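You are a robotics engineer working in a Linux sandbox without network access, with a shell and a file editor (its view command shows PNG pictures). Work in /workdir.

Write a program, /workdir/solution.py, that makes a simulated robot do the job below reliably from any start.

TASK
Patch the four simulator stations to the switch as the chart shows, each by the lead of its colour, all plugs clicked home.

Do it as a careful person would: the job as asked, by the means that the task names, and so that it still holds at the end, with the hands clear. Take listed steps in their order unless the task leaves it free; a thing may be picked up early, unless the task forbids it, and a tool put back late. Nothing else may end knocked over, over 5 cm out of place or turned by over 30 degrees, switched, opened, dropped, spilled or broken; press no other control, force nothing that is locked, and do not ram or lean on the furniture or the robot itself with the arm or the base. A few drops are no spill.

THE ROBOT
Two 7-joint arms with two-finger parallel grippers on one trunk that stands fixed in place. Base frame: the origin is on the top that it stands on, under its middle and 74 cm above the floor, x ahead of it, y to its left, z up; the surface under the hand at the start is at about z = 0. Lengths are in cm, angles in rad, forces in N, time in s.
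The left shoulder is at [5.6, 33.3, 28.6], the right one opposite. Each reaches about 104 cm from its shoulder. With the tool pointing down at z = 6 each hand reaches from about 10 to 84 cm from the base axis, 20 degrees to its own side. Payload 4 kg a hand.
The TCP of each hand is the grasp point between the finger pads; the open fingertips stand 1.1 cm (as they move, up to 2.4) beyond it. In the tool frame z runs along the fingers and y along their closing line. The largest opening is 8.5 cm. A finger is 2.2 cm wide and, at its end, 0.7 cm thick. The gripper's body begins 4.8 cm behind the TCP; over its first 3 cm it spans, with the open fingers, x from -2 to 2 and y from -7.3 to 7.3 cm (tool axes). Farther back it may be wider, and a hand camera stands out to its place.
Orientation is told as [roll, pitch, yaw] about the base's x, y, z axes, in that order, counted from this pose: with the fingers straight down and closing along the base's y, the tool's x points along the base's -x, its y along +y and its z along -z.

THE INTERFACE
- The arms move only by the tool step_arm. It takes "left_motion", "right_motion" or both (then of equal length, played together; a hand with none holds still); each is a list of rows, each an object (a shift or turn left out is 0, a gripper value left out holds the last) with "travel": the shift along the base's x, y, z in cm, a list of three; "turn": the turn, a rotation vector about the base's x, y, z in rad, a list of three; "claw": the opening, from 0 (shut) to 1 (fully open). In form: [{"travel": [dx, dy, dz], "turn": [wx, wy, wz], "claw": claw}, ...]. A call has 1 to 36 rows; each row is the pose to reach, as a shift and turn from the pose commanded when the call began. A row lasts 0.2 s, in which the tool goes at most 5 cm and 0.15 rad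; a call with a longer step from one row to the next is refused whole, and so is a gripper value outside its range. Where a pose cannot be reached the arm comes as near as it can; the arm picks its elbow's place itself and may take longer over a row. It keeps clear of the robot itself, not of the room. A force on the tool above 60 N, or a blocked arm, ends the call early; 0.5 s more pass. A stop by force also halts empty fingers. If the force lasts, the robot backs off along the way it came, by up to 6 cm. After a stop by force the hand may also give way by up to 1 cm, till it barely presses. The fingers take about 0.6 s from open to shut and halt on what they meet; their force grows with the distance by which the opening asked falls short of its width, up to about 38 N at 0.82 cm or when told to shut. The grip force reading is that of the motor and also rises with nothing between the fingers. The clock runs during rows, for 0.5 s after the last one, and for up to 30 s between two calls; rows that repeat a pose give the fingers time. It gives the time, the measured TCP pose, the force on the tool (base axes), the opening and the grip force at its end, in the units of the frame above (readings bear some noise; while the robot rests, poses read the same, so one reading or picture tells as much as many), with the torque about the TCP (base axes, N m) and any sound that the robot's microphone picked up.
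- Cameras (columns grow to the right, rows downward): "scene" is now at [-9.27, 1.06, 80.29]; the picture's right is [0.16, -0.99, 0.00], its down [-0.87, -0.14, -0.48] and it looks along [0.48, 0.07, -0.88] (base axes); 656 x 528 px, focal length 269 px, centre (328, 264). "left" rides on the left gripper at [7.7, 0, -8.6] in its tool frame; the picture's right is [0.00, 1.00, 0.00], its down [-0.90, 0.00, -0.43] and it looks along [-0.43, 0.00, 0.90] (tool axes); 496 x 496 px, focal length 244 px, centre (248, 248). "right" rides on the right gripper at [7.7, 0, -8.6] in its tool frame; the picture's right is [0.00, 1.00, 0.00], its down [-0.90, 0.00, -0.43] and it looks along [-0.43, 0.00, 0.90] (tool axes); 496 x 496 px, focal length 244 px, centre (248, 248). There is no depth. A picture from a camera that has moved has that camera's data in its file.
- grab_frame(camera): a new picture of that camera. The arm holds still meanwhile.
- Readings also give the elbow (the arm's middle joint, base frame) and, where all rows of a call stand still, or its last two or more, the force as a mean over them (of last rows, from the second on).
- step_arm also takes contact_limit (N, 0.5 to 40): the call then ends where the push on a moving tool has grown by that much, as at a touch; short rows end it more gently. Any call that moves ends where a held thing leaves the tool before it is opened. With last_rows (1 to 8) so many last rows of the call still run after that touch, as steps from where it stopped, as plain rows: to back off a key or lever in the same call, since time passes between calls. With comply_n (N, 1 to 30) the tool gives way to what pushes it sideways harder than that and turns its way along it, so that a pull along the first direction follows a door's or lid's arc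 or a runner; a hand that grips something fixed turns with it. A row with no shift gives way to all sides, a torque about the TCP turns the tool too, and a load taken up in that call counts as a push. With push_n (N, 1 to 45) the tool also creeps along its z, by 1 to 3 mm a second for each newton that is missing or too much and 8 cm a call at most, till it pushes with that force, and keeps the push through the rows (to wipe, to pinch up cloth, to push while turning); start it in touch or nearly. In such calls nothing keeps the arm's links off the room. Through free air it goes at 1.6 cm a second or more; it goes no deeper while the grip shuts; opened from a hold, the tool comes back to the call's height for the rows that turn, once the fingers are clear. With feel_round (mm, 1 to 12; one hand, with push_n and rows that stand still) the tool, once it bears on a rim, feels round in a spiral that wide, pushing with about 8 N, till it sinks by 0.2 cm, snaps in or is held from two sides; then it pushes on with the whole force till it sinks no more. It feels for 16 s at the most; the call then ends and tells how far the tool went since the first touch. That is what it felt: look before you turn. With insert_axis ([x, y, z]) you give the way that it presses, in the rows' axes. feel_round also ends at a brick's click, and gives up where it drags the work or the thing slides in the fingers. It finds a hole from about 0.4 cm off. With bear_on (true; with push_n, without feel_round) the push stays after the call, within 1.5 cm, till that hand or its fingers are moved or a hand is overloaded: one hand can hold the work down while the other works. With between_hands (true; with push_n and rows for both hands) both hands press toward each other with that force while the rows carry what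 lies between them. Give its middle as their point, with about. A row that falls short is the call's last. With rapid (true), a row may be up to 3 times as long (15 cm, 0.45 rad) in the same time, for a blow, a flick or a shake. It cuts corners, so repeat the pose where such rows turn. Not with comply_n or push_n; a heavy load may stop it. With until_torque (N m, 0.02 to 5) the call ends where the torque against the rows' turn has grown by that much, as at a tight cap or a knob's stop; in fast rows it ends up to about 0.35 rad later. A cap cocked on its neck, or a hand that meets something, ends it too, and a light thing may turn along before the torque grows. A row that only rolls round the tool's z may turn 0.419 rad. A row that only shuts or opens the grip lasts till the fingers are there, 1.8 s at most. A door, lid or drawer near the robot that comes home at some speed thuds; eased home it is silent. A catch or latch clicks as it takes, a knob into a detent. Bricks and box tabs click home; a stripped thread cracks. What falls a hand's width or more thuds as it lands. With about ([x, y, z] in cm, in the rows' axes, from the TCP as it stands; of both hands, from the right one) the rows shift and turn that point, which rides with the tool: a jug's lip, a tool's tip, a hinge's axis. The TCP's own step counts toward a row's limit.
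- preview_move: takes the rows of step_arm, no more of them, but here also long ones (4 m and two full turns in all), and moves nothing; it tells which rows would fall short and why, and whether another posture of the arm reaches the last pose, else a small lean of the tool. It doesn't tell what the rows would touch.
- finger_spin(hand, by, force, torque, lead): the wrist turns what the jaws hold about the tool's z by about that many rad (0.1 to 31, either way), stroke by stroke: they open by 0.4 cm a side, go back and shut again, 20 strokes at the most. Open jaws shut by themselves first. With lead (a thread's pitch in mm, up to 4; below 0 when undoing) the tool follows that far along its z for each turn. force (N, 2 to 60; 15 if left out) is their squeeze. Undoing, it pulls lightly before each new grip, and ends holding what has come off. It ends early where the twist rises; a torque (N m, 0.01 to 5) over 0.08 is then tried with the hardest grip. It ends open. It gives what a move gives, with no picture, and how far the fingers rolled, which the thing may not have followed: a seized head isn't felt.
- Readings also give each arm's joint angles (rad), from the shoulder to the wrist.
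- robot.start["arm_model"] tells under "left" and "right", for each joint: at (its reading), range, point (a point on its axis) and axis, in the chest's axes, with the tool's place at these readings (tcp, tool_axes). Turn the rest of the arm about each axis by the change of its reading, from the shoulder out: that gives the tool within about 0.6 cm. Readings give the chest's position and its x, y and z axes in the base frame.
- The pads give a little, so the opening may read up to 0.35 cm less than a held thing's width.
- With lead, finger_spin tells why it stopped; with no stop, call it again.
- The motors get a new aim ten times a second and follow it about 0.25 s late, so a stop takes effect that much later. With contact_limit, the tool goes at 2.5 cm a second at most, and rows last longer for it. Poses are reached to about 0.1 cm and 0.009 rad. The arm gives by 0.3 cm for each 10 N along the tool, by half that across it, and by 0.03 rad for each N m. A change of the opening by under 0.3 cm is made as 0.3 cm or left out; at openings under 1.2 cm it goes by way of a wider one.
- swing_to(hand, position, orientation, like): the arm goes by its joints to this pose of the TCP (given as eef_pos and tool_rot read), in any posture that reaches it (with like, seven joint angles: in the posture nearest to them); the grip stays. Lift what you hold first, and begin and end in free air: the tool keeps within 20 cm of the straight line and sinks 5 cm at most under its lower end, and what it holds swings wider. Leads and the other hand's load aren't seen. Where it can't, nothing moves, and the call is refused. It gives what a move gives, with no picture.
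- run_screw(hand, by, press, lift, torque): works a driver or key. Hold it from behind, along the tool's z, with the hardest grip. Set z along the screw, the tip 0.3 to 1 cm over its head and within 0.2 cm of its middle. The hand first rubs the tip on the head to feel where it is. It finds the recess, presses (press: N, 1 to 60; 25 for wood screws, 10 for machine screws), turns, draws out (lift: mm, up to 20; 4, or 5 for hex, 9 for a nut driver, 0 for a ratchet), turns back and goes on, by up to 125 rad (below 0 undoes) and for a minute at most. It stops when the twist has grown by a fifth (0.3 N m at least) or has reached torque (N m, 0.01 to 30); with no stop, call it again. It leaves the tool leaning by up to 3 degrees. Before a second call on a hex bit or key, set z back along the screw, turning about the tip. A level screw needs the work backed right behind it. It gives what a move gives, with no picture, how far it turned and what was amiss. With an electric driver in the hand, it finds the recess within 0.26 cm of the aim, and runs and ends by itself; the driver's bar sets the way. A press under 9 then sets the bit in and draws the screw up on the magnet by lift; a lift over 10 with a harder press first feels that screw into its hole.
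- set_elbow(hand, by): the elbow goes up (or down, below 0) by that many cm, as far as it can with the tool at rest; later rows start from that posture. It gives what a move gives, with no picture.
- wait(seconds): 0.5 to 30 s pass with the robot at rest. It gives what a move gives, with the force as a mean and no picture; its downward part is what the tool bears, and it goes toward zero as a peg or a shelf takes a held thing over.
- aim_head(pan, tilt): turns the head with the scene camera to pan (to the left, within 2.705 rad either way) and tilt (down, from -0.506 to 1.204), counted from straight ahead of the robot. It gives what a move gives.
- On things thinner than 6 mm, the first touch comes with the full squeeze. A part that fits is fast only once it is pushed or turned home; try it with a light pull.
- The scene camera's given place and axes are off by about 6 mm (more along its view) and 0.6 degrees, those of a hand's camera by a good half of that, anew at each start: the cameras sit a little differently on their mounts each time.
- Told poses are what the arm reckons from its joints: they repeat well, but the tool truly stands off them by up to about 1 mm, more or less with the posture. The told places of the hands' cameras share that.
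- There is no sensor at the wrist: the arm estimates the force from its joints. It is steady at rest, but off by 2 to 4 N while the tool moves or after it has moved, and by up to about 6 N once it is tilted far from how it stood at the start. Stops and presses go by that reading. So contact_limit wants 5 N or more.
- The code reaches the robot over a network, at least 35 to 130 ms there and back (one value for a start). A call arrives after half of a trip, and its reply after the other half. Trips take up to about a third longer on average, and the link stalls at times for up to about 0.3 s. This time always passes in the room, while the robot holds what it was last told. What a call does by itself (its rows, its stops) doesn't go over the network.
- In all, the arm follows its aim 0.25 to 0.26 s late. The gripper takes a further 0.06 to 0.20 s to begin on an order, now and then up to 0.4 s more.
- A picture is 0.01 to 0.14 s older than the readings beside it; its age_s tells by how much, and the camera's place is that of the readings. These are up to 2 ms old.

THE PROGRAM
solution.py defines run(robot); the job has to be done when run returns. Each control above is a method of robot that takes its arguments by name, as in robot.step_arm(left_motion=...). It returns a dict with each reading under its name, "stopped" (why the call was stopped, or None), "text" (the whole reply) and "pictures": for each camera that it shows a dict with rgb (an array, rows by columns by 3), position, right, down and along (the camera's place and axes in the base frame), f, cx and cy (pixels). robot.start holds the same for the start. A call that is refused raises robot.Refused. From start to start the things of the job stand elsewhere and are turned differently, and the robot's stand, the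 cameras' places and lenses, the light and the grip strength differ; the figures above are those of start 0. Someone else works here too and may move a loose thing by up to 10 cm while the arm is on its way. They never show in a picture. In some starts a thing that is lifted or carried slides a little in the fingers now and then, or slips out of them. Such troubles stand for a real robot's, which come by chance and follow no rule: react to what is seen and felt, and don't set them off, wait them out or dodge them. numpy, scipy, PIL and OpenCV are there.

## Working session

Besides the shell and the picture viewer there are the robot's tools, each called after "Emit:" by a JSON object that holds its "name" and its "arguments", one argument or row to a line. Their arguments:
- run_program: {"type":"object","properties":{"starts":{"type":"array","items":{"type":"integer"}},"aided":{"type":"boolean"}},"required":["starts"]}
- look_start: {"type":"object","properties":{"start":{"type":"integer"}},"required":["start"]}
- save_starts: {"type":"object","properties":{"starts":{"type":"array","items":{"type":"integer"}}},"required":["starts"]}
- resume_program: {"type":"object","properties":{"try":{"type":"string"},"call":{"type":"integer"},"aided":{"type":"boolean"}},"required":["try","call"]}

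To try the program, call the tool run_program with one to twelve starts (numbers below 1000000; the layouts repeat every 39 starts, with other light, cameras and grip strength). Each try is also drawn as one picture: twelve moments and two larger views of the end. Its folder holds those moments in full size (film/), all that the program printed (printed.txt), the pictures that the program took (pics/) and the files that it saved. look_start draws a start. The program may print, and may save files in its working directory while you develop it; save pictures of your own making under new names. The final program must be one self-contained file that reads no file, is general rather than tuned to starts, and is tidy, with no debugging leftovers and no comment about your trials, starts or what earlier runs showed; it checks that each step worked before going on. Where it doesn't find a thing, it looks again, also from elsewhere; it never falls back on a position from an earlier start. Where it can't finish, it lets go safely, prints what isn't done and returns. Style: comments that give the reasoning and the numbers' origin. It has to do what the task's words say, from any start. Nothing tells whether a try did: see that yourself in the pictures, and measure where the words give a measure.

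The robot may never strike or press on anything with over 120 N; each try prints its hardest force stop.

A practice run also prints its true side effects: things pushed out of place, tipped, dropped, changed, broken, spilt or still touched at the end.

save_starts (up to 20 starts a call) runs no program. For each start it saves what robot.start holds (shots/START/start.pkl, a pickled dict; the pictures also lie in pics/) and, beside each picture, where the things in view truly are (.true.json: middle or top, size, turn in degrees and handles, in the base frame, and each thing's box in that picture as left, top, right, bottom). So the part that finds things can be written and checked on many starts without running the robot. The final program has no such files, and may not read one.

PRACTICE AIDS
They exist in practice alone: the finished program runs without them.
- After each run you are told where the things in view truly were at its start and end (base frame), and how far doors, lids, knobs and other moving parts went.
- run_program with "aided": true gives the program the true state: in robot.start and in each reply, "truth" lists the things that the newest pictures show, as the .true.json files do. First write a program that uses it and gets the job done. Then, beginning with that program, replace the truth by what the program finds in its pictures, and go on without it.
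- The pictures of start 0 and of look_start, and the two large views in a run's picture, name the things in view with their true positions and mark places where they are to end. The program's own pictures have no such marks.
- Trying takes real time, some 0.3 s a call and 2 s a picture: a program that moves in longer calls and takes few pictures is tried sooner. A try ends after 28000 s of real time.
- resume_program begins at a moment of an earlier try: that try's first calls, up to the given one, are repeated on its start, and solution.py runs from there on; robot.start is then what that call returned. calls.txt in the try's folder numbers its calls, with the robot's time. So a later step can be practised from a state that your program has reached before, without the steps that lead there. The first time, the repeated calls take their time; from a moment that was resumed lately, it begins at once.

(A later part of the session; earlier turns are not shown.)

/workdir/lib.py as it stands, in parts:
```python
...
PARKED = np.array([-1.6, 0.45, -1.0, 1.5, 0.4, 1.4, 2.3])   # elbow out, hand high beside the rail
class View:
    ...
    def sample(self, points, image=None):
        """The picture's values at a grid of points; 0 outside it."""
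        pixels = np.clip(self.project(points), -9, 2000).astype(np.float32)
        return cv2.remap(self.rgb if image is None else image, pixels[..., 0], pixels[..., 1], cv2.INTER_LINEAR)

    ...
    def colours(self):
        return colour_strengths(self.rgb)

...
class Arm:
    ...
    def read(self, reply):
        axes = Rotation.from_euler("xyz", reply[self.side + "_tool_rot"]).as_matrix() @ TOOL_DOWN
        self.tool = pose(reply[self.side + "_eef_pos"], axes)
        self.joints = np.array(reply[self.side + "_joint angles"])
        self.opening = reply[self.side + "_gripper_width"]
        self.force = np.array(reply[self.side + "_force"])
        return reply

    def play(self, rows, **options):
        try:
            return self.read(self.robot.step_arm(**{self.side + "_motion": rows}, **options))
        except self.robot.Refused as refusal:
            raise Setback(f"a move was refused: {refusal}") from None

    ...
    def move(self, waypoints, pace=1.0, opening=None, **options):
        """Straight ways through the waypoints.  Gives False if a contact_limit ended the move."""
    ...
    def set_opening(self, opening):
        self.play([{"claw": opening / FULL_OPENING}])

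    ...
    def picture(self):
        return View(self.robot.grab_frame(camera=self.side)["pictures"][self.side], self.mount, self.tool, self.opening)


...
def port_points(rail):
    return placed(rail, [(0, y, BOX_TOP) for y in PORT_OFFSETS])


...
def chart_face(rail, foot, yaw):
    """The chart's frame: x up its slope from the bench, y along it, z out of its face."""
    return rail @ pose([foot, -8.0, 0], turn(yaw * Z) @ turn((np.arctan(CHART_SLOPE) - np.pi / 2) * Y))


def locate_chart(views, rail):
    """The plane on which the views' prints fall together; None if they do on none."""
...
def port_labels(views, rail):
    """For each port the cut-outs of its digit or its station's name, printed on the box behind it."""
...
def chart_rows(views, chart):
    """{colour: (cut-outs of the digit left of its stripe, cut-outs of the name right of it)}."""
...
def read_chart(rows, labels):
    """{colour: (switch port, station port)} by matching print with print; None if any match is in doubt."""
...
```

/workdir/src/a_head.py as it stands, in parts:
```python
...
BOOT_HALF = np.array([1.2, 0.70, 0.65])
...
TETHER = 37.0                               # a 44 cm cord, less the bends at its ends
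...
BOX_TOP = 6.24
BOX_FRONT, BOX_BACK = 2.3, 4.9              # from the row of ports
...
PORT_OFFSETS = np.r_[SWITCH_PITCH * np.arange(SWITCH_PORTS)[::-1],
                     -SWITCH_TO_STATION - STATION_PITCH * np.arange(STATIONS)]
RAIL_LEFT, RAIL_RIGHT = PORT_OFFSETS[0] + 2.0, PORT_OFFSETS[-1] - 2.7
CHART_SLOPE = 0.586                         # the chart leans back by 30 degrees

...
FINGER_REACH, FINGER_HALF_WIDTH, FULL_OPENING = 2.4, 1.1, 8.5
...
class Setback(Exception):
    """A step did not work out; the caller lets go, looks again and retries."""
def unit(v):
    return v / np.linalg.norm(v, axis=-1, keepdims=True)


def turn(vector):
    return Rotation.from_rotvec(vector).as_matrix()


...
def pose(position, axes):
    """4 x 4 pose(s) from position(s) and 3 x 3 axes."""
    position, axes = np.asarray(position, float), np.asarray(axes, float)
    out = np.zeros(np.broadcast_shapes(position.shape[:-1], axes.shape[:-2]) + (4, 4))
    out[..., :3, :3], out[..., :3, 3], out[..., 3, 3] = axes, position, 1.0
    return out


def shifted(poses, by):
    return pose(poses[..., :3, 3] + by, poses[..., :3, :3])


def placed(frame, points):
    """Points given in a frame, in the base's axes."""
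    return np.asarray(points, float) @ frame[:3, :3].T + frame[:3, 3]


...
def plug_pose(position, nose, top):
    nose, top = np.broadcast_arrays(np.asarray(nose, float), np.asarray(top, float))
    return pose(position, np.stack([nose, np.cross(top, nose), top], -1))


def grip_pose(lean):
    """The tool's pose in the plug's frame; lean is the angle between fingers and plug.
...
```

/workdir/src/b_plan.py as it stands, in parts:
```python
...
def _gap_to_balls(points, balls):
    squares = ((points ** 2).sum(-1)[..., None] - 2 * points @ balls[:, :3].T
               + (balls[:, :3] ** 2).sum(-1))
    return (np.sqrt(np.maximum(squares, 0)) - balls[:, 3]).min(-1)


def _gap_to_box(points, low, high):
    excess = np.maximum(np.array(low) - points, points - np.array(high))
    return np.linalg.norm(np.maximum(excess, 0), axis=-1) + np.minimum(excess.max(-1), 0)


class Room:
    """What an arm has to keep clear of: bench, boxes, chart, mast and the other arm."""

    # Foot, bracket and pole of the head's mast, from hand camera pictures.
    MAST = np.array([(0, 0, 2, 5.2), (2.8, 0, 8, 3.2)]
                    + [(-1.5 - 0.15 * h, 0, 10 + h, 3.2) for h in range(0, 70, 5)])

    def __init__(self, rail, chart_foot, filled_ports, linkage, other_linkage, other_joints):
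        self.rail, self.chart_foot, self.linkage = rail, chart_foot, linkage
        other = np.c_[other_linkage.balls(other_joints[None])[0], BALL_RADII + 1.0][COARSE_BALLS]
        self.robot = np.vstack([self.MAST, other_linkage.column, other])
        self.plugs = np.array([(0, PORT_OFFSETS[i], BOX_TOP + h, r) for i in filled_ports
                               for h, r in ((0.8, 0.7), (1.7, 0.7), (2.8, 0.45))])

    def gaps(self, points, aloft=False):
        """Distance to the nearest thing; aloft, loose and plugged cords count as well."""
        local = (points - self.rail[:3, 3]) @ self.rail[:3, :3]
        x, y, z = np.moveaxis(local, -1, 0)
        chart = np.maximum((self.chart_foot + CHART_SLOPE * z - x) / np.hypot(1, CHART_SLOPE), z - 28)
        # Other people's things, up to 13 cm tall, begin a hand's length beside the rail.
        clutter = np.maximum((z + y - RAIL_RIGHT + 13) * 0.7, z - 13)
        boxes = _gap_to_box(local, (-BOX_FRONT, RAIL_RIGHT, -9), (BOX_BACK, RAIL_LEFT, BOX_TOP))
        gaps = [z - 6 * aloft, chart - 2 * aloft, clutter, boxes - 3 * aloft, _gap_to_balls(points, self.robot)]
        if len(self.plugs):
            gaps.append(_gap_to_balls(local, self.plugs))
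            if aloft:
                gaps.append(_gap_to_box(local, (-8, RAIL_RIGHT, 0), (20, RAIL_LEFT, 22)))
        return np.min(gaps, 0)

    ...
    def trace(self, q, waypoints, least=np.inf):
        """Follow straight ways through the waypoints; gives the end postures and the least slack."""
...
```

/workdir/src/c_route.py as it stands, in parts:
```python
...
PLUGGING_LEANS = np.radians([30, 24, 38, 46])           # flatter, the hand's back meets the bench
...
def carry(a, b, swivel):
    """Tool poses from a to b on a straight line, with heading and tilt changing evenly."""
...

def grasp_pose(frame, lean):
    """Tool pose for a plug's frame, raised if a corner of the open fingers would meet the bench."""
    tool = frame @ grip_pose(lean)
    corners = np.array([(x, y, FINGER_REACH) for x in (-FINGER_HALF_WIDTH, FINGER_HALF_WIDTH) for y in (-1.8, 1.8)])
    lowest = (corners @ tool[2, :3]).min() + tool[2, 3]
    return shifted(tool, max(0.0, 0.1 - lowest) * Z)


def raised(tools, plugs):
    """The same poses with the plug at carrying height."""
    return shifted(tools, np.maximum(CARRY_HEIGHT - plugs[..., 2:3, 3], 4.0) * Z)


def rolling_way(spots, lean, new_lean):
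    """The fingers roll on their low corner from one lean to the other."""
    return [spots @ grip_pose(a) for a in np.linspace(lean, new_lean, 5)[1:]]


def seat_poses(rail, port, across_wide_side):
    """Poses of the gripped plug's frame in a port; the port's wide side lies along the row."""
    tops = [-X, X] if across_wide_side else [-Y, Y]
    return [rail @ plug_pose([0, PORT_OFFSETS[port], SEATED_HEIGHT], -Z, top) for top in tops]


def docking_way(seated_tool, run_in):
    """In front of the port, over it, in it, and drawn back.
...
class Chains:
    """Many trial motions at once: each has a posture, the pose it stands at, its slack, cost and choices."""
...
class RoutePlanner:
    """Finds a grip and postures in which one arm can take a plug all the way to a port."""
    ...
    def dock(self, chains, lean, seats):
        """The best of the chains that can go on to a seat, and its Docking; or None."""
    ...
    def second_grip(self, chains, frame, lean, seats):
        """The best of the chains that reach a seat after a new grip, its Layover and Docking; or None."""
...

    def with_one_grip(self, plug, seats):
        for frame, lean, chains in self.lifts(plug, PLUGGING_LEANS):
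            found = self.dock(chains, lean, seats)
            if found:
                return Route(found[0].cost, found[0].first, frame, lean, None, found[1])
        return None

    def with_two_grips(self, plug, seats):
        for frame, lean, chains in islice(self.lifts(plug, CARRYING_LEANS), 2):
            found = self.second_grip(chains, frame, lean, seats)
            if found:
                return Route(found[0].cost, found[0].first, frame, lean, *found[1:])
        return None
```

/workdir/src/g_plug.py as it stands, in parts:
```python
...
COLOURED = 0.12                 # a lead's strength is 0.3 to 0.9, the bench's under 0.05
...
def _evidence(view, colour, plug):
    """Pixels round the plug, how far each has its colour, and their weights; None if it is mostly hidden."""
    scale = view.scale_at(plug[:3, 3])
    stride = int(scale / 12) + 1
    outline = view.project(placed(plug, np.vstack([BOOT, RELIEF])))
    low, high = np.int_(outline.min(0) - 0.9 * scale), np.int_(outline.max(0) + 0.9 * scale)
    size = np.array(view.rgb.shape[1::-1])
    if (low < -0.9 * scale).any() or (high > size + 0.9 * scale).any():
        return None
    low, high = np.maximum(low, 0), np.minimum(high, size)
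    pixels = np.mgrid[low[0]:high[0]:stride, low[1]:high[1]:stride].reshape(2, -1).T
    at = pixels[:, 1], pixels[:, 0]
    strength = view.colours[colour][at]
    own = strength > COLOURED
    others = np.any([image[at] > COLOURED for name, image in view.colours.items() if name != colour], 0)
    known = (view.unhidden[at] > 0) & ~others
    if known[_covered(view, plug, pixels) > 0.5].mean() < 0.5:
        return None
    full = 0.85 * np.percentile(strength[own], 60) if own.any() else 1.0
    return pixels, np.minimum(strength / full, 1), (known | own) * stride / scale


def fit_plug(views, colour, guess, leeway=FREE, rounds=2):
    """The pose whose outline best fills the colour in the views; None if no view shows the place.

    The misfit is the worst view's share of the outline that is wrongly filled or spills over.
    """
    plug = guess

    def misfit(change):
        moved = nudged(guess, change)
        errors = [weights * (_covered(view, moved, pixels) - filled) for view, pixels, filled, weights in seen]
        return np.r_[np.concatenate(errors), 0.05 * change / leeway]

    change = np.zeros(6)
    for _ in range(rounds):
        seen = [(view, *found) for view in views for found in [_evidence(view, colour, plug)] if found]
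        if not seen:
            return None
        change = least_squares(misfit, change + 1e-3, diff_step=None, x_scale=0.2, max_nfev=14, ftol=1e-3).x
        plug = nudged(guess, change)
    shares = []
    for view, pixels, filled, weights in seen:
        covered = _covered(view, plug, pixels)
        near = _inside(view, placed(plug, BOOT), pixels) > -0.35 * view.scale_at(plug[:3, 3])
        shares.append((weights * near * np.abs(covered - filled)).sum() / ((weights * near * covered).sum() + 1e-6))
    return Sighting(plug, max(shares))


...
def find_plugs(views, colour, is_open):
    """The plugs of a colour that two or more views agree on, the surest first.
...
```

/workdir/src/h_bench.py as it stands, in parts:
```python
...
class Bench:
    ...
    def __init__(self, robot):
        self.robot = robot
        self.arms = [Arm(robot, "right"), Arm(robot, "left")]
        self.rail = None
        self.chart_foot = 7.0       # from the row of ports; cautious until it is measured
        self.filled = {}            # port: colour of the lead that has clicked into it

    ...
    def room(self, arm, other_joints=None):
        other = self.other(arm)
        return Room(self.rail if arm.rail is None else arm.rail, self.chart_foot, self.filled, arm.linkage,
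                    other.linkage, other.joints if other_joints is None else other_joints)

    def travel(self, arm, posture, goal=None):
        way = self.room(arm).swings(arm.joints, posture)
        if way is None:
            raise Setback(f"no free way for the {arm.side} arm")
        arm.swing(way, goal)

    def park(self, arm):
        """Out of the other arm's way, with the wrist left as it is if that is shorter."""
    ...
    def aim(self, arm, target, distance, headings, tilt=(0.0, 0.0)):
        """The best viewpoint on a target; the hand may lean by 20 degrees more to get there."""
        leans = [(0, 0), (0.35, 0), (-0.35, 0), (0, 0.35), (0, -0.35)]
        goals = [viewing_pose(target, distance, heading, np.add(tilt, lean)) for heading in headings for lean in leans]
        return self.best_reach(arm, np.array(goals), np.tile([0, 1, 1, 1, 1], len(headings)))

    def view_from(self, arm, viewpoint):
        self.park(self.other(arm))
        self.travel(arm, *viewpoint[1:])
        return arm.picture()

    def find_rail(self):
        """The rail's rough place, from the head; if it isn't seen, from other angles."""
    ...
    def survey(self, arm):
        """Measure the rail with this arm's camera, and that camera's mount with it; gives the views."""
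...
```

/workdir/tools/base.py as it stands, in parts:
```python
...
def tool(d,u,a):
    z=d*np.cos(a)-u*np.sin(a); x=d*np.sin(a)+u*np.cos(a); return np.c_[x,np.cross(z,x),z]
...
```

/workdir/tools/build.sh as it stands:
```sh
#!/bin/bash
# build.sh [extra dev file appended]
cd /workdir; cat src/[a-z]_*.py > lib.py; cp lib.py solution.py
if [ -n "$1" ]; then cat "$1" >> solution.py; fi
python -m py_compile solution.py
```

```bash
cd /workdir && python - <<'E'
p='/workdir/src/b_plan.py'; s=open(p).read()
s=s.replace("def __init__(self, rail, chart_foot, filled_ports,","def __init__(self, rail, chart, filled_ports,").replace("self.rail, self.chart_foot, self.linkage = rail, chart_foot, linkage","self.rail, self.chart, self.linkage = rail, chart, linkage")
s=s.replace("""        x, y, z = np.moveaxis(local, -1, 0)
        chart = np.maximum((self.chart_foot + CHART_SLOPE * z - x) / np.hypot(1, CHART_SLOPE), z - 28)
""","""        y, z = local[..., 1], local[..., 2]
        chart = np.maximum((points - self.chart[:3, 3]) @ self.chart[:3, 2], z - CHART_HEIGHT - 1.5)
""")
s=s.replace("""        boxes = _gap_to_box(local, (-BOX_FRONT, RAIL_RIGHT, -9), (BOX_BACK, RAIL_LEFT, BOX_TOP))
        gaps = [z - 6 * aloft, chart - 2 * aloft, clutter, boxes - 3 * aloft, _gap_to_balls(points, self.robot)]""","""        gaps = [z - 6 * aloft, chart - 2 * aloft, clutter, gap_to_boxes(self.rail, points) - 3 * aloft,
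                _gap_to_balls(points, self.robot)]""")
s=s.replace('''class Room:
''','''def gap_to_boxes(rail, points):
    local = (points - rail[:3, 3]) @ rail[:3, :3]
    return _gap_to_box(local, (-BOX_FRONT, RAIL_RIGHT, -9), (BOX_BACK, RAIL_LEFT, BOX_TOP))


class Room:
''')
open(p,'w').write(s)
p='/workdir/src/a_head.py'; s=open(p).read()
s=s.replace("CHART_SLOPE = 0.586                         # the chart leans back by 30 degrees","CHART_SLOPE, CHART_HEIGHT = 0.586, 26.5      # the chart leans back by 30 degrees")
open(p,'w').write(s)
p='/workdir/src/c_route.py'; s=open(p).read()
old=s[s.index("def grasp_pose(frame, lean):"):s.index("def raised(")]
s=s.replace(old,'''def off_bench(tool):
    """The same pose, raised if a corner of the open fingers would meet the bench."""
    corners = np.array([(x, y, FINGER_REACH) for x in (-FINGER_HALF_WIDTH, FINGER_HALF_WIDTH) for y in (-1.8, 1.8)])
    lowest = (corners @ tool[2, :3]).min() + tool[2, 3]
    return shifted(tool, max(0.0, 0.1 - lowest) * Z)


def grasp_pose(frame, lean):
    return off_bench(frame @ grip_pose(lean))


def followed(frame, plug):
    """A grip's frame moved onto a newer sighting of its plug, keeping the hand's roll."""
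    return pose(plug[:3, 3], turn(np.cross(frame[:3, 0], plug[:3, 0])) @ frame[:3, :3])


''')
s=s.replace('''    def with_one_grip(self''','''    def onward(self, tool, frame, lean, seats):
        """For a plug that is already held: its Layover, if it needs one, and its Docking; or None."""
        chains = Chains(q=self.joints[None], tool=tool[None], slack=np.array([np.inf]), cost=np.zeros(1))
        found = lean <= PLUGGING_LEANS.max() and self.dock(chains, lean, seats)
        if found:
            return None, found[1]
        found = self.second_grip(chains, frame, lean, seats)
        return found and found[1:]

    def with_one_grip(self''')
open(p,'w').write(s)
p='/workdir/src/g_plug.py'; s=open(p).read()
s=s.replace("(known | own) * stride / scale","(known | own) * stride / 12").replace("0.05 * change / leeway","0.15 * change / leeway").replace("change + 1e-3, diff_step=None, ","change + 1e-3, ")
open(p,'w').write(s)
p='/workdir/src/h_bench.py'; s=open(p).read()
s=s.replace("        self.chart_foot = 7.0       # from the row of ports; cautious until it is measured\n","        self.chart = None\n")
s=s.replace("""        return Room(self.rail if arm.rail is None else arm.rail, self.chart_foot, self.filled, arm.linkage,
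                    other.linkage, other.joints if other_joints is None else other_joints)""","""        chart = chart_face(self.rail, 6.5, 0.0) if self.chart is None else self.chart       # cautious until measured
        return Room(self.rail if arm.rail is None else arm.rail, chart, self.filled, arm.linkage,
                    other.linkage, other.joints if other_joints is None else other_joints)""")
s+='''
    def study_chart(self, arm, views):
        """Where the chart stands, and {colour: its two ports}; more views are added until it is legible."""
        for y, height, far in ((-12, 15, 27), (-2, 15, 27), (-20, 13, 25), (6, 13, 25), (-8, 16, 34), (-8, 10, 24)):
            viewpoint = self.aim(arm, placed(self.rail, [9 + CHART_SLOPE * height, y, height]), far, (0, 0.2, -0.2), (0, -0.4))
            if viewpoint:
                views = views + [self.view_from(arm, viewpoint)]
                chart = locate_chart(views, arm.rail) if len(views) > 4 else None
                patches = chart is not None and read_chart(chart_rows(views, chart), port_labels(views, arm.rail))
                if patches:
                    self.chart = chart
                    return patches
        raise Setback("the chart could not be read")

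    def is_open(self, points, eye):
        """Could a plug be at these points, and be seen there past the boxes?"""
        lines = points[:, None] + unit(eye - points)[:, None] * np.arange(0.5, 14, 0.7)[:, None]
        off_chart = (points - self.chart[:3, 3]) @ self.chart[:3, 2] > 0.35
        return off_chart & (gap_to_boxes(self.rail, lines).min(1) > 0)

    def look_at(self, arm, target, distance=30):
        """Two views of a place, some 15 cm apart."""
        views = []
        for tilt in sorted([(0.24, 0.08), (-0.24, -0.12)], key=lambda tilt: tilt[0] * (arm.tool[1, 3] - target[1])):
            for far in (distance, distance + 7):
                viewpoint = self.aim(arm, target, far, (0, 0.4, -0.4, 0.8, -0.8), tilt)
                if viewpoint:
                    views.append(self.view_from(arm, viewpoint))
                    break
        return views

    def back_away(self, arm, shifts):
        """Take the first of the straight ways that is free."""
        room = self.room(arm)
        for shift in shifts:
            goal = shifted(arm.tool, shift)
            if room.trace(arm.joints[None], [goal])[1][0] > 0:
                arm.move([goal])
                return
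'''
open(p,'w').write(s)
E
cat > src/i_job.py <<'E'


GRIP_OPENING = 3.0              # 8 mm of play on each side of the boot, and still between two plugs
IN_HAND = np.array([0.2, 0.05, 0.2, 0.03, 0.1, 0.03])   # the fingers fix all but slide, depth and pitch


class Patcher(Bench):
    """The job: one plug after the other from the bench into its port."""

    def __init__(self, robot):
        super().__init__(robot)
        self.patches = {}           # colour: its two ports
        self.last_seen = {}         # colour: where its loose plugs were
        self.held = None            # the held plug's frame in the tool's
        self.way_back = []          # tool poses since the held plug left the bench
        self.arm = self.arms[0]

    def open_ports(self, colour):
        return [port for port in self.patches[colour] if port not in self.filled]

    def is_seated(self, plug):
        middles = port_points(self.rail) + BOOT_HALF[0] * Z
        return np.linalg.norm(middles - plug[:3, 3], axis=1).min() < 0.9 and plug[2, 0] < -0.85

    def look_for(self, colour):
        """The lead's loose plugs and the views that show them; first where they were, then all round."""
        targets = [placed(self.rail, place) for place in
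                   ((-10, -4, 0), (-8, -20, 0), (-8, 14, 0), (3, -14, 3), (3, 6, 3), (-20, -4, 0))]
        if colour in self.last_seen:
            targets.insert(0, self.last_seen[colour])
        for target in targets:
            views = self.look_at(self.arm, target)
            plugs = [fit.pose for fit in find_plugs(views, colour, self.is_open) if not self.is_seated(fit.pose)]
            if plugs:
                plugs = plugs[:len(self.open_ports(colour))]
                self.last_seen[colour] = np.mean([plug[:3, 3] for plug in plugs], 0)
                return plugs, views
        raise Setback(f"no loose {colour} plug was found")

    def free_spots(self, colour, plug, views):
        """Places on the bench to lay a plug down on, in 16 directions each, and their costs."""
        places = [placed(self.rail, [x, y, BOOT_HALF[2]]) for x in np.arange(-7, -30, -3.5)
                  for y in np.arange(RAIL_RIGHT - 2, RAIL_LEFT + 1, 3.5)]
        places = np.array([place for place in places + [np.r_[plug[:2, 3], BOOT_HALF[2]]] if place[0] > 11])
        angles = np.arctan2(plug[1, 0], plug[0, 0]) + np.arange(16) * np.pi / 8
        spots = plug_pose(places[:, None], np.c_[np.cos(angles), np.sin(angles), 0 * angles], Z).reshape(-1, 4, 4)
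        outline = np.array([(x, y, -0.4) for x in np.arange(-3, 3.1, 0.75) for y in np.arange(-1.5, 1.6, 0.75)])
        points = outline @ np.swapaxes(spots[:, :3, :3], 1, 2) + spots[:, None, :3, 3]
        # A cord on the bench shows at the same place in all views; one in the air doesn't.
        bare, seen = False, False
        for view in views:
            others = np.max([image for name, image in view.colours.items() if name != colour], 0) > COLOURED
            sees = view.sample(points, view.unhidden) > 0
            bare |= sees & (view.sample(points, cv2.dilate(np.uint8(others), np.ones((7, 7)))) == 0)
            seen |= sees
        costs = 6.0 * (seen & ~bare).any(1) + 2.0 * (~seen).mean(1)
        usable = gap_to_boxes(self.rail, points).min(1) > 2.5       # off the rail's base plate
        for port in set(self.patches[colour]) & set(self.filled):
            anchor = port_points(self.rail)[port]
            usable &= np.linalg.norm(spots[:, :3, 3] - 4 * spots[:, :3, 0] - anchor, axis=1) < TETHER - 7
        return spots[usable], costs[usable]

    def planner(self, arm, colour, plug, views):
        return RoutePlanner(self.room(arm, PARKED), arm.joints, *self.free_spots(colour, plug, views))

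    def seats(self, arm, port, across_wide_side=True):
        return seat_poses(self.rail if arm.rail is None else arm.rail, port, across_wide_side)

    def best_route(self, arm, colour, plugs, views):
        """(plug, port, route) with the least cost, or None; the switch's close ports come first."""
        for port in self.open_ports(colour):
            found = []
            for plug in plugs:
                planner, seats = self.planner(arm, colour, plug, views), self.seats(arm, port)
                route = planner.with_one_grip(plug, seats) or planner.with_two_grips(plug, seats)
                found += [(plug, port, route)] if route else []
            if found:
                return min(found, key=lambda item: item[2].cost + 3 * (item[2].layover is not None))
        return None

    def look_again(self, colour, plug, views):
        """A new picture joins the views; the plug must still be where they have it."""
        views.append(self.arm.picture())
        fit = fit_plug(views, colour, plug)
        if fit is None or fit.misfit > 0.3 or np.linalg.norm(fit.pose[:3, 3] - plug[:3, 3]) > 1.5:
            raise Setback(f"the {colour} plug is not where it was")
        return fit.pose

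    def close_on(self, colour, frame):
        """Grip the boot; tells whether it is held across its wide side."""
        arm = self.arm
        arm.set_opening(0.0)
        self.held, self.way_back = np.linalg.inv(arm.tool) @ frame, [arm.tool]
        if not 2 * BOOT_HALF[2] - 0.12 < arm.opening < 2 * BOOT_HALF[1] + 0.12:
            raise Setback(f"the fingers closed to {arm.opening:.2f} cm, not on the {colour} boot alone")
        # The fingers have centred the plug and turned it parallel to them.
        nose = unit(self.held[:3, 0] * [1, 0, 1])
        self.held = plug_pose(self.held[:3, 3] * [1, 0, 1], nose, np.cross(nose, Y * np.sign(self.held[1, 1])))
        return arm.opening > BOOT_HALF[1] + BOOT_HALF[2]

    def check_hold(self, colour):
        """See the plug in the fingers, and follow it if it has slid a little."""
        arm = self.arm
        fit = arm.opening > 1.0 and fit_plug([arm.picture()], colour, arm.tool @ self.held, IN_HAND)
        if not fit or fit.misfit > 0.3:
            raise Setback(f"the {colour} plug has slipped")
        self.held = np.linalg.inv(arm.tool) @ fit.pose

    def carry_through(self, waypoints, **options):
        self.way_back += waypoints
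        return self.arm.move(waypoints, **options)

    def lift(self):
        self.carry_through([raised(self.arm.tool, self.arm.tool @ self.held)])

    def pick_up(self, colour, plug, route, views):
        arm, frame = self.arm, route.frame
        self.travel(arm, route.posture, raised(grasp_pose(frame, route.lean), frame))
        plug = self.look_again(colour, plug, views)
        frame = followed(frame, plug)
        arm.move([shifted(grasp_pose(frame, route.lean), 2.2 * Z)])
        frame = followed(frame, self.look_again(colour, plug, views))
        grasp = grasp_pose(frame, route.lean)
        if not arm.move([shifted(grasp, 1.5 * Z), grasp], contact_limit=10):
            raise Setback(f"the fingers met something over the {colour} plug")
        wide = self.close_on(colour, frame)
        self.lift()
        self.check_hold(colour)
        return frame, wide

    def lay_on(self, spot, swivel):
        arm = self.arm
        goal = off_bench(spot @ np.linalg.inv(self.held))
        self.carry_through(carry(arm.tool, raised(goal, spot), swivel) + [shifted(goal, 1.2 * Z)])
        self.carry_through([goal], contact_limit=8)

    def regrip(self, colour, lean, layover):
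        """Lay the plug down and lean the hand back while the barely opened fingers keep it from rolling."""
        arm = self.arm
        self.lay_on(layover.spot, layover.swivel)
        plug, self.held = layover.spot, None
        self.last_seen[colour] = plug[:3, 3]
        arm.set_opening(arm.opening + 0.35)
        views = [arm.picture()]
        arm.move([shifted(tool, 0.1 * Z) for tool in rolling_way(plug, lean, layover.lean)])
        frame = followed(layover.spot, self.look_again(colour, plug, views))
        arm.move([grasp_pose(frame, layover.lean)])
        wide = self.close_on(colour, frame)
        self.lift()
        self.check_hold(colour)
        return frame, wide

    def push_home(self, colour, port, docking):
        arm = self.arm
        front = docking_way(docking.seat @ np.linalg.inv(self.held), docking.run_in)[0]
        self.carry_through(carry(arm.tool, front, docking.swivel))
        self.check_hold(colour)
        _, over, seated, _ = docking_way(docking.seat @ np.linalg.inv(self.held), docking.run_in)
        self.carry_through([over], pace=0.5)
        reply = arm.play([{"travel": [0, 0, 0]}] * 5, push_n=20, feel_round=4, insert_axis=[0, 0, -1])
        if "snap" not in reply["text"].split("heard")[-1] or arm.tool[2, 3] > seated[2, 3] + 0.5:
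            raise Setback(f"the {colour} plug did not click home")
        self.filled[port], self.held = colour, None
        arm.set_opening(arm.opening + 1.0)
        arm.move([shifted(arm.tool, -4.5 * arm.tool[:3, 2])], pace=0.5)
        arm.set_opening(GRIP_OPENING)
        self.back_away(arm, [-8 * X + 6 * Z, -5 * X + 8 * Z, -6 * X, 8 * Z, 4 * Z])

    def plug_in(self, colour):
        plugs, views = self.look_for(colour)
        found = self.best_route(self.arm, colour, plugs, views)
        if found is None:
            other = self.other(self.arm)
            if not self.best_route(other, colour, plugs, views):
                raise Setback(f"neither arm can take the {colour} plug to its port")
            self.arm = other
            if other.rail is None:
                self.survey(other)
            return
        plug, port, route = found
        arm, lean, layover, docking = self.arm, route.lean, route.layover, route.docking
        planned_wide = True
        frame, wide = self.pick_up(colour, plug, route, views)
        for _ in range(3):
            if wide != planned_wide:
                found = self.planner(arm, colour, frame, views).onward(arm.tool, frame, lean, self.seats(arm, port, wide))
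                if not found:
                    raise Setback(f"the {colour} plug lies on its side and can't reach its port so")
                (layover, docking), planned_wide = found, wide
            if layover is None:
                return self.push_home(colour, port, docking)
            frame, wide = self.regrip(colour, lean, layover)
            lean, layover = layover.lean, None

    def let_go(self):
        """Take a held plug back the way it came, open, and rise."""
        arm = self.arm
        if self.held is not None and arm.opening > 1.0:
            arm.move(self.way_back[:0:-1] + [shifted(self.way_back[0], 1.2 * Z)])
            arm.move(self.way_back[:1], contact_limit=8)
        self.held = None
        arm.set_opening(GRIP_OPENING)
        if arm.tool[2, 3] < 12:
            arm.move([shifted(arm.tool, 7 * Z)])

    def patch_all(self):
        self.find_rail()
        # The right arm reaches most; with the rail far to the left, the left arm begins.
        self.arm = self.arms[int(self.rail[1, 3] > 32)]
        for arm in self.arms:
            arm.set_opening(GRIP_OPENING)
        self.patches = self.study_chart(self.arm, self.survey(self.arm))
        for colour in sorted(self.patches, key=lambda name: np.ptp(PORT_OFFSETS[list(self.patches[name])])):
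            for _ in range(6):
                if self.open_ports(colour):
                    try:
                        self.plug_in(colour)
                    except Setback as setback:
                        print(setback)
                        self.let_go()
        self.park(self.arm)


def run(robot):
    Patcher(robot).patch_all()
E
cat > tools/dev_log.py <<'E'


# ---- development logging
import pickle, time, traceback, functools
_run = run
def run(robot):
    np.set_printoptions(precision=2, suppress=True, linewidth=220)
    LOG, TXT, ST = [], [], dict(clock=0, truth=None, n=0)
    def say(*a): TXT.append('%6.1f #%d v%d ' % (ST['clock'], ST['n'], len(LOG)) + ' '.join(str(x) for x in a))
    class Spy:
        Refused = robot.Refused; start = robot.start
        def __getattr__(self, name):
            def call(**k):
                ST['n'] += 1
                r = getattr(robot, name)(**k)
                ST['clock'] = r.get('clock', ST['clock'])
                if r.get('truth') and r.get('pictures'): ST['truth'] = r['truth']
                heard = [l for l in r['text'].split('\n') if 'heard' in l or 'first touch' in l]
                if r.get('stopped') or heard: say('   ', name, {a: b for a, b in k.items() if 'motion' not in a and a not in ('position','orientation','like')}, r.get('stopped'), heard, [np.array(r[s + '_force']) for s in ('left', 'right') if s + '_motion' in k])
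                return r
            return call
    def truths(colour):
        return [(np.array(t['centre']), t['yaw'], t['tilt']) for t in ST['truth'] or [] if t['name'] == colour + ' network plug']
    def ps(P): return '%s nose%s roll%.0f' % (P[:3, 3], P[:3, 0], np.degrees(np.arctan2(P[2, 1], P[2, 2])))
    def hs(H): 
        G = np.linalg.inv(H); return 'tip%s lean%.1f' % (G[:3, 3] + FINGER_REACH * G[:3, 2], np.degrees(np.arctan2(-G[2, 2], G[0, 2])))
    def wrap(owner, name, show):
        f = getattr(owner, name) if not isinstance(owner, dict) else owner[name]
        def g(*a, **k):
            t = time.process_time()
            try: r = f(*a, **k)
            except Setback as e:
                if not hasattr(e, 'told'): say('SETBACK in', name, ':', e); e.told = 1
                raise
            m = show(r, *a) if show else None
            if m: say(name, m, '(%.1fs)' % (time.process_time() - t))
            return r
        if isinstance(owner, dict): owner[name] = g
        else: setattr(owner, name, g)
    wrap(Arm, 'picture', lambda v, arm: LOG.append((arm.side, v)))
    G = globals()
    wrap(G, 'fit_plug', lambda r, *a: ST.update(fit=r))
    def mis(): return 'mis %.2f' % ST['fit'].misfit if ST.get('fit') else 'nofit'
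    def rs(f):
        if not f: return 'none'
        plug, port, r = f; L = r.layover
        return 'port %d lean %.0f cost %.1f %s seat%s swivel %.1f' % (port, np.degrees(r.lean), r.cost, 'lay %s sw %.1f lean %.0f' % (ps(L.spot), L.swivel, np.degrees(L.lean)) if L else '', r.docking.seat[:2, 2].round(), r.docking.swivel)
    wrap(Patcher, 'survey', lambda r, s, arm: '%s %s' % (arm.side, arm.rail[:2, 3]))
    wrap(Patcher, 'study_chart', lambda r, *a: str(r))
    wrap(Patcher, 'look_for', lambda r, s, c, *a: '%s %s T%s' % (c, [ps(p) for p in r[0]], truths(c)))
    wrap(Patcher, 'best_route', lambda r, s, arm, *a: arm.side + ' ' + rs(r))
    wrap(Patcher, 'look_again', lambda r, s, c, *a: ps(r) + ' ' + mis())
    wrap(Patcher, 'close_on', lambda r, s, c, *a: 'w %.2f %s' % (s.arm.opening, hs(s.held)))
    wrap(Patcher, 'check_hold', lambda r, s, c, *a: '%s %s at %s T%s' % (hs(s.held), mis(), placed(s.arm.tool @ s.held, [.65, 0, 0]), sorted(truths(c), key=lambda t: np.linalg.norm(t[0] - s.arm.tool[:3, 3]))[:1]))
    wrap(Patcher, 'push_home', lambda r, s, c, p, *a: 'DONE %s %d' % (c, p))
    for name in EXTRA_WRAPS if 'EXTRA_WRAPS' in G else []: wrap(Patcher, name, lambda r, *a: 'ok')
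    for name in ('plug_in', 'let_go', 'pick_up', 'regrip'): wrap(Patcher, name, None)
    try: _run(Spy())
    except Exception: say('CRASH', traceback.format_exc()); print(TXT[-1][-600:])
    finally:
        say('END')
        open('log.txt', 'w').write('\n'.join(TXT) + '\n')
        pickle.dump([(s, dict(rgb=v.rgb, told=v.told, camera=v.camera, focal=v.focal, centre=v.centre, tool=v.tool, opening=v.opening)) for s, v in LOG], open('views.pkl', 'wb'))
E
tools/build.sh tools/dev_log.py; df -h /workdir | tail -1
```

```text
/dev/vda        252G  1.7G   80G   3% /
```

Emit:
{"name": "run_program", "arguments": {
  "starts": [1,13],
  "aided": true
}}

```text
start 1: the program ran to its end; ended at 66 s after 40 calls; force stops 0; side effects: net lead red a is still touched; picture: runs/011_start1/film.png
truly, at the start (base frame, cm): red patch lead middle [30.7, 37.8, 0.4]; red network plug middle [30.1, 24.8, 0.7], turned -173.0 degrees; red network plug middle [34.0, 23.9, 0.7], turned -171.0 degrees; yellow patch lead middle [31.5, 3.0, 0.3]; yellow network plug middle [29.5, 16.6, 0.7], turned -1.0 degrees; yellow network plug middle [33.7, 16.6, 0.7], turned -1.0 degrees; green patch lead middle [26.1, 44.9, 0.3]; green network plug middle [23.7, 31.4, 0.7], turned -180.0 degrees; green network plug middle [27.8, 31.5, 0.7], turned 174.0 degrees; purple patch lead middle [31.0, -12.6, 0.3]; purple network plug middle [23.8, -1.0, 0.7], turned 23.0 degrees; purple network plug middle [27.7, 0.7, 0.7], turned 24.0 degrees; patch chart middle [59.6, 17.9, 13.3], turned -90.0 degrees; orange cloth middle [34.7, -30.3, 1.9], its own corners [[27.6, -24.1, 2.8], [32.4, -30.0, 0.1], [30.6, -36.3, 0.1], [41.6, -23.2, 0.1]], 27% lying open
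truly, at the end (base frame, cm): red patch lead middle [29.9, 27.8, 3.1]; red network plug middle [33.3, 25.7, 7.8], turned 8.0 degrees; red network plug middle [37.2, 18.4, 0.7], turned -171.0 degrees; yellow patch lead middle [31.5, 3.0, 0.3]; yellow network plug middle [29.5, 16.6, 0.7], turned -1.0 degrees; yellow network plug middle [33.7, 16.6, 0.7], turned -1.0 degrees; green patch lead middle [22.6, 37.9, 0.4]; green network plug middle [21.4, 25.9, 0.7], turned -165.0 degrees; green network plug middle [23.2, 23.3, 0.7], turned 176.0 degrees; purple patch lead middle [31.0, -12.6, 0.3]; purple network plug middle [23.8, -1.0, 0.7], turned 23.0 degrees; purple network plug middle [27.7, 0.7, 0.7], turned 24.0 degrees; patch chart middle [59.6, 17.9, 13.3], turned -90.0 degrees
the right arm fell short of its way
 line 1414, in run
    Patcher(robot).patch_all()
    ~~~~~~~~~~~~~~~~~~~~~~~~^^
  File "solution.py", line 1409, in patch_all
    self.let_go()
    ~~~~~~~~~~~^^
  File "solution.py", line 1445, in g
    try: r = f(*a, **k)
             ~^^^^^^^^^
  File "solution.py", line 1388, in let_go
    arm.move(self.way_back[:0:-1] + [shifted(self.way_back[0], 1.2 * Z)])
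    ~~~~~~~~^^^^^^^^^^^^^^^^^^^^^^^^^^^^^^^^^^^^^^^^^^^^^^^^^^^^^^^^^^^^^
  File "solution.py", line 671, in move
    raise Setback(f"the {self.side} arm fell short of its way")
<run_path>.Setback: the right arm fell short of its way

start 13: the program ran to its end; ended at 315 s after 185 calls; force stops 0; side effects: none; picture: runs/011_start13/film.png
truly, at the start (base frame, cm): red patch lead middle [23.9, 26.5, 0.4]; red network plug middle [21.5, 12.7, 0.7], turned 175.0 degrees; red network plug middle [25.7, 13.4, 0.7], turned 178.0 degrees; yellow patch lead middle [21.1, -12.3, 0.3]; yellow network plug middle [18.5, 1.2, 0.7], turned 2.0 degrees; yellow network plug middle [22.7, 1.4, 0.7], turned 2.0 degrees; green patch lead middle [18.7, 27.0, 0.3]; green network plug middle [10.5, 16.2, 0.7], turned 152.0 degrees; green network plug middle [14.1, 14.0, 0.7], turned 158.0 degrees; purple patch lead middle [16.1, -7.0, 0.4]; purple network plug middle [8.4, 4.3, 0.7], turned 25.0 degrees; purple network plug middle [12.2, 6.1, 0.7], turned 25.0 degrees; patch chart middle [51.4, 5.9, 13.3], turned -88.0 degrees
truly, at the end (base frame, cm): red patch lead middle [29.4, 19.5, 7.0]; red network plug middle [31.7, 8.8, 6.8], turned -90.0 degrees; yellow patch lead middle [21.1, -12.5, 0.3]; yellow network plug middle [18.5, 1.1, 0.7], turned 2.0 degrees; yellow network plug middle [21.6, 0.7, 0.7], turned 13.0 degrees; green patch lead middle [26.5, 23.0, 4.9]; green network plug middle [14.8, 10.5, 0.7], turned 143.0 degrees; green network plug middle [31.7, 16.0, 6.8], turned 90.0 degrees; purple patch lead middle [16.1, -7.1, 0.4]; purple network plug middle [8.4, 4.3, 0.7], turned 25.0 degrees; purple network plug middle [11.6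, 5.7, 0.7], turned 30.0 degrees; patch chart middle [51.4, 5.9, 13.3], turned -88.0 degrees
the red plug is not where it was
the red plug did not click home
the right arm was stopped: stopped in row 5 (right hand): the held thing left the tool; the commanded pose is now the measured one
the red plug is not where it was
the right arm fell short of its way
un
    try: _run(Spy())
         ~~~~^^^^^^^
  File "solution.py", line 1414, in run
    Patcher(robot).patch_all()
    ~~~~~~~~~~~~~~~~~~~~~~~~^^
  File "solution.py", line 1409, in patch_all
    self.let_go()
    ~~~~~~~~~~~^^
  File "solution.py", line 1445, in g
    try: r = f(*a, **k)
             ~^^^^^^^^^
  File "solution.py", line 1393, in let_go
    arm.move([shifted(arm.tool, 7 * Z)])
    ~~~~~~~~^^^^^^^^^^^^^^^^^^^^^^^^^^^^
  File "solution.py", line 671, in move
    raise Setback(f"the {self.side} arm fell short of its way")
<run_path>.Setback: the right arm fell short of its way
```

```bash
cd /workdir; cut -c1-330 runs/011_start1/log.txt | grep -v '^  \|^Trace' ; cut -c1-330 runs/011_start13/log.txt | grep -v '^  [ F~]\|^Trace'
```

```text
<run_path>.Setback: the right arm fell short of its way

During handling of the above exception, another exception occurred:

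<run_path>.Setback: the right arm fell short of its way

  16.8 #10 v3 survey right [31.66 15.9 ] (1.0s)
  21.4 #14 v5 study_chart {'green': (4, 7), 'red': (2, 5), 'yellow': (0, 6), 'purple': (1, 8)} (1.0s)
  28.5 #18 v7 look_for red ['[21.52 13.24  0.84] nose[-0.07 -1.   -0.06] roll2', '[25.65 14.    0.81] nose[ 0.02 -1.   -0.09] roll6'] T[(array([21.5, 12.7,  0.7]), 175.0, 90), (array([25.7, 13.4,  0.7]), 178.0, 90)] (0.9s)
  28.5 #18 v7 best_route right port 2 lean 80 cost 6.7 lay [14.17  8.17  0.65] nose[-0.66  0.75  0.  ] roll0 sw -2.4 lean 30 seat[-1. -0.] swivel 0.9 (0.9s)
  34.8 #21 v8 look_again [21.58 13.26  0.65] nose[-0.08 -1.   -0.04] roll-0 mis 0.09 (0.2s)
  36.6 #23 v9 look_again [21.59 13.28  0.59] nose[-0.09 -0.99 -0.08] roll-0 mis 0.10 (0.2s)
  39.5 #25 v9 close_on w 1.40 tip[-0.03 -0.   -0.15] lean79.6 (0.0s)
  41.1 #27 v10 check_hold tip[ 0.04 -0.06 -0.09] lean77.0 mis 0.06 at [21.63 12.7   9.02] T[(array([21.6, 12.7,  9.2]), 175.0, 90)] (0.1s)
  52.0 #34 v12 SETBACK in look_again : the red plug is not where it was
  60.8 #40 v14 look_for red ['[13.08  7.93  0.8 ] nose[-0.99  0.14 -0.02] roll-2'] T[(array([12.4,  8.2,  0.7]), 82.0, 89), (array([26.7, -0.3,  0.7]), 176.0, 90)] (0.8s)
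  60.8 #40 v14 best_route right port 2 lean 30 cost -0.9  seat[-1. -0.] swivel 0.1 (0.1s)
  65.2 #42 v15 look_again [13.05  7.93  0.86] nose[-0.99  0.14 -0.01] roll-1 mis 0.08 (0.2s)
  66.8 #44 v16 look_again [13.07  7.92  0.82] nose[-0.99  0.14 -0.02] roll-1 mis 0.08 (0.2s)
  69.5 #46 v16 close_on w 1.40 tip[ 0.33 -0.    0.56] lean30.2 (0.0s)
  71.1 #48 v17 check_hold tip[ 0.17 -0.07  0.68] lean26.7 mis 0.13 at [12.33  7.98  8.99] T[(array([12.4,  8.1,  9. ]), 81.0, 90)] (0.1s)
  75.6 #50 v18 check_hold tip[ 0.22 -0.08  0.66] lean25.5 mis 0.14 at [27.69 22.74  8.53] T[(array([27.7, 22.8,  8.5]), 89.0, 5)] (0.1s)
  91.2 #52 v18     step_arm {'push_n': 20, 'feel_round': 4, 'insert_axis': [0, 0, -1]} stopped in row 5 (right hand): it sank and bears again, or is held from two sides; the commanded pose is now the measured one ['the right tool went since the first touch: [-0.51, 0.16, -0.84]'] [array([ 1. ,  1.6, -0.2])]
  91.2 #52 v18 SETBACK in push_home : the red plug did not click home
 105.9 #60 v20 look_for red ['[25.96  1.85  0.76] nose[ 0.12 -0.99 -0.04] roll-3', '[13.37  7.58  0.91] nose[-0.96  0.26 -0.06] roll52'] T[(array([12.7,  8. ,  0.9]), 75.0, 90), (array([26. ,  1.3,  0.7]), -176.0, 90)] (0.8s)
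 105.9 #60 v20 best_route right port 2 lean 30 cost 0.6  seat[-1. -0.] swivel 0.2 (0.7s)
 110.9 #62 v21 look_again [13.31  7.62  0.97] nose[-0.97  0.24  0.01] roll53 mis 0.11 (0.2s)
 112.5 #64 v22 look_again [13.29  7.63  1.02] nose[-0.97  0.24  0.04] roll54 mis 0.12 (0.2s)
 115.2 #66 v22 close_on w 1.40 tip[ 0.26 -0.    0.58] lean30.1 (0.0s)
 116.8 #68 v23 check_hold tip[ 0.13 -0.07  0.75] lean23.9 mis 0.15 at [12.54  7.78  8.95] T[(array([12.6,  7.9,  8.9]), 76.0, 90)] (0.1s)
 120.5 #70 v24 check_hold tip[ 0.16 -0.07  0.71] lean24.4 mis 0.17 at [27.58 22.7   8.44] T[(array([27.6, 22.8,  8.4]), 90.0, 7)] (0.1s)
 127.0 #72 v24     step_arm {'push_n': 20, 'feel_round': 4, 'insert_axis': [0, 0, -1]} stopped in row 5 (right hand): it sank and bears again, or is held from two sides; the commanded pose is now the measured one ['the right tool went since the first touch: [-0.3, -0.01, -1.45]', 'heard: snap'] [array([-1.5,  0. ,  0.4])]
 132.1 #76 v24 push_home DONE red 2 (0.1s)
 137.4 #81 v26 look_for red ['[27.    2.8   0.96] nose[-0.1  -0.99 -0.04] roll92'] T[(array([31.7, 22.8,  6.8]), 90.0, 0), (array([27. ,  2.2,  0.7]), -10.0, 90)] (1.0s)
 137.4 #81 v26 best_route right port 5 lean 100 cost 11.7 lay [21.17  8.18  0.65] nose[ 0.88 -0.48 -0.  ] roll-0 sw 1.2 lean 30 seat[1. 0.] swivel 0.5 (0.3s)
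 148.7 #84 v27 look_again [27.08  2.8   0.8 ] nose[-0.11 -0.99 -0.08] roll93 mis 0.11 (0.2s)
 150.3 #86 v28 look_again [27.09  2.81  0.75] nose[-0.12 -0.99 -0.09] roll93 mis 0.13 (0.2s)
 153.2 #88 v28 close_on w 1.43 tip[-0.06 -0.    0.33] lean100.2 (0.0s)
 154.5 #89 v28     step_arm {} stopped in row 5 (right hand): the held thing left the tool; the commanded pose is now the measured one [] [array([ 0. ,  0.5, -1.5])]
 154.5 #89 v28 SETBACK in pick_up : the right arm was stopped: stopped in row 5 (right hand): the held thing left the tool; the commanded pose is now the measured one
 164.0 #95 v30 look_for red ['[25.77  3.65  0.7 ] nose[-0.27 -0.96 -0.04] roll9'] T[(array([31.7, 22.8,  6.8]), 90.0, 0), (array([25.5,  3. ,  0.7]), -27.0, 90)] (1.8s)
 164.0 #95 v30 best_route right port 5 lean 80 cost 9.8 lay [21.18  4.68  0.65] nose[ 0.96 -0.27 -0.  ] roll-0 sw 1.6 lean 30 seat[1. 0.] swivel 0.3 (0.3s)
 171.5 #97 v31 look_again [25.78  3.61  0.66] nose[-0.29 -0.96 -0.02] roll8 mis 0.09 (0.2s)
 173.2 #99 v32 look_again [25.82  3.62  0.63] nose[-0.28 -0.96 -0.05] roll7 mis 0.09 (0.2s)
 175.9 #101 v32 close_on w 1.43 tip[ 0.   -0.    0.23] lean80.0 (0.0s)
 177.5 #103 v33 check_hold tip[ 0.02 -0.    0.26] lean76.5 mis 0.13 at [25.88  2.95  8.97] T[(array([25.7,  3. ,  9.1]), 165.0, 90)] (0.1s)
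 188.1 #109 v35 SETBACK in look_again : the red plug is not where it was
 198.0 #115 v37 look_for red ['[22.32  4.28  0.67] nose[ 0.09 -0.99 -0.06] roll11'] T[(array([31.7, 22.8,  6.8]), 90.0, 0), (array([22.3,  3.6,  0.7]), 3.0, 90)] (0.6s)
 198.0 #115 v37 best_route right port 5 lean 46 cost 5.7  seat[-1. -0.] swivel -1.6 (0.2s)
 204.2 #118 v38 look_again [22.32  4.23  0.66] nose[ 0.07 -1.   -0.03] roll7 mis 0.08 (0.2s)
 205.9 #120 v39 look_again [22.33  4.22  0.65] nose[ 0.06 -1.   -0.02] roll7 mis 0.08 (0.2s)
 208.8 #122 v39 close_on w 1.35 tip[ 0.03 -0.    0.52] lean46.1 (0.0s)
 210.3 #124 v40 check_hold tip[-0.04  0.01  0.63] lean49.4 mis 0.09 at [22.39  3.44  9.02] T[(array([22.3,  3.5,  9.2]), 177.0, 90)] (0.1s)
 214.5 #126 v41 check_hold tip[0.08 0.01 0.44] lean45.1 mis 0.20 at [30.78  8.47  8.57] T[(array([30.8,  8.4,  8.5]), -87.0, 1)] (0.1s)
 222.9 #128 v41     step_arm {'push_n': 20, 'feel_round': 4, 'insert_axis': [0, 0, -1]} stopped in row 5 (right hand): it sank and bears again, or is held from two sides; the commanded pose is now the measured one ['the right tool went since the first touch: [0.05, -0.12, -1.55]', 'heard: snap'] [array([-2.1,  0.1,  1.4])]
 228.0 #132 v41 push_home DONE red 5 (0.1s)
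 237.2 #137 v43 look_for green ['[10.83 16.79  0.71] nose[-0.48 -0.87 -0.04] roll-3', '[14.32 14.59  0.68] nose[-0.38 -0.93 -0.05] roll1'] T[(array([10.5, 16.2,  0.7]), 152.0, 90), (array([14.1, 14. ,  0.7]), 157.0, 90)] (2.6s)
 237.2 #137 v43 best_route right port 4 lean 80 cost 2.5 lay [14.17 11.67  0.65] nose[-0.92 -0.39  0.  ] roll0 sw -0.8 lean 30 seat[-1. -0.] swivel -0.4 (0.5s)
 243.2 #139 v44 look_again [14.32 14.56  0.64] nose[-0.38 -0.92 -0.03] roll0 mis 0.09 (0.2s)
 244.9 #141 v45 look_again [14.32 14.6   0.57] nose[-0.38 -0.92 -0.07] roll0 mis 0.10 (0.3s)
 247.9 #143 v45 close_on w 1.40 tip[ 0.02 -0.   -0.12] lean80.2 (0.0s)
 249.5 #145 v46 check_hold tip[ 0.01 -0.03 -0.04] lean78.9 mis 0.05 at [14.16 14.01  8.97] T[(array([14.2, 14. ,  9.2]), 158.0, 90)] (0.1s)
 257.9 #151 v48 look_again [14.06 11.44  0.7 ] nose[-0.79 -0.61 -0.01] roll-10 mis 0.18 (0.3s)
 260.8 #153 v48 close_on w 1.40 tip[ 0.25 -0.    0.58] lean30.1 (0.0s)
 262.4 #155 v49 check_hold tip[-0.03 -0.05  0.73] lean27.5 mis 0.11 at [13.39 10.85  8.89] T[(array([13.5, 11. ,  9.1]), 127.0, 93)] (0.1s)
 266.3 #157 v50 check_hold tip[ 0.03 -0.09  0.87] lean25.8 mis 0.20 at [27.82 15.89  8.52] T[(array([27.6, 15.9,  8.6]), 90.0, 6)] (0.1s)
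 281.9 #159 v50     step_arm {'push_n': 20, 'feel_round': 4, 'insert_axis': [0, 0, -1]} stopped in row 5 (right hand): it sank and bears again, or is held from two sides; the commanded pose is now the measured one ['the right tool went since the first touch: [-0.02, 0.02, -1.58]', 'heard: snap'] [array([1.2, 2.1, 1.1])]
 287.2 #163 v50 push_home DONE green 4 (0.1s)
 292.4 #167 v52 look_for green ['[ 9.08 16.31  0.79] nose[-0.89 -0.45  0.02] roll8'] T[(array([ 8.5, 16. ,  0.7]), 103.0, 90), (array([31.7, 16. ,  6.7]), 90.0, 0)] (1.1s)
 292.4 #167 v52 best_route right port 7 lean 38 cost 3.8  seat[-1. -0.] swivel -0.4 (0.1s)
 298.3 #170 v53 look_again [ 9.1  16.3   0.77] nose[-0.89 -0.45  0.01] roll2 mis 0.12 (0.2s)
 299.9 #172 v54 look_again [ 9.1  16.28  0.78] nose[-0.89 -0.45  0.01] roll3 mis 0.12 (0.4s)
 303.0 #174 v54 close_on w 1.32 tip[ 0.1  -0.    0.57] lean38.4 (0.0s)
 304.5 #176 v55 check_hold tip[ 0.   -0.08  0.8 ] lean39.4 mis 0.10 at [ 8.47 15.85  8.93] T[(array([ 8.5, 16. ,  9.1]), -64.0, 90)] (0.1s)
 310.6 #182 v57 look_again [14.16 11.36  0.84] nose[-0.54 -0.66  0.53] roll-6 mis 0.18 (0.2s)
 312.5 #183 v57 SETBACK in regrip : the right arm fell short of its way
 315.2 #185 v57 SETBACK in let_go : the right arm fell short of its way
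 315.2 #185 v57 CRASH Traceback (most recent call last):
<run_path>.Setback: the right arm fell short of its way

During handling of the above exception, another exception occurred:

<run_path>.Setback: the right arm fell short of its way

 315.2 #185 v57 END
```

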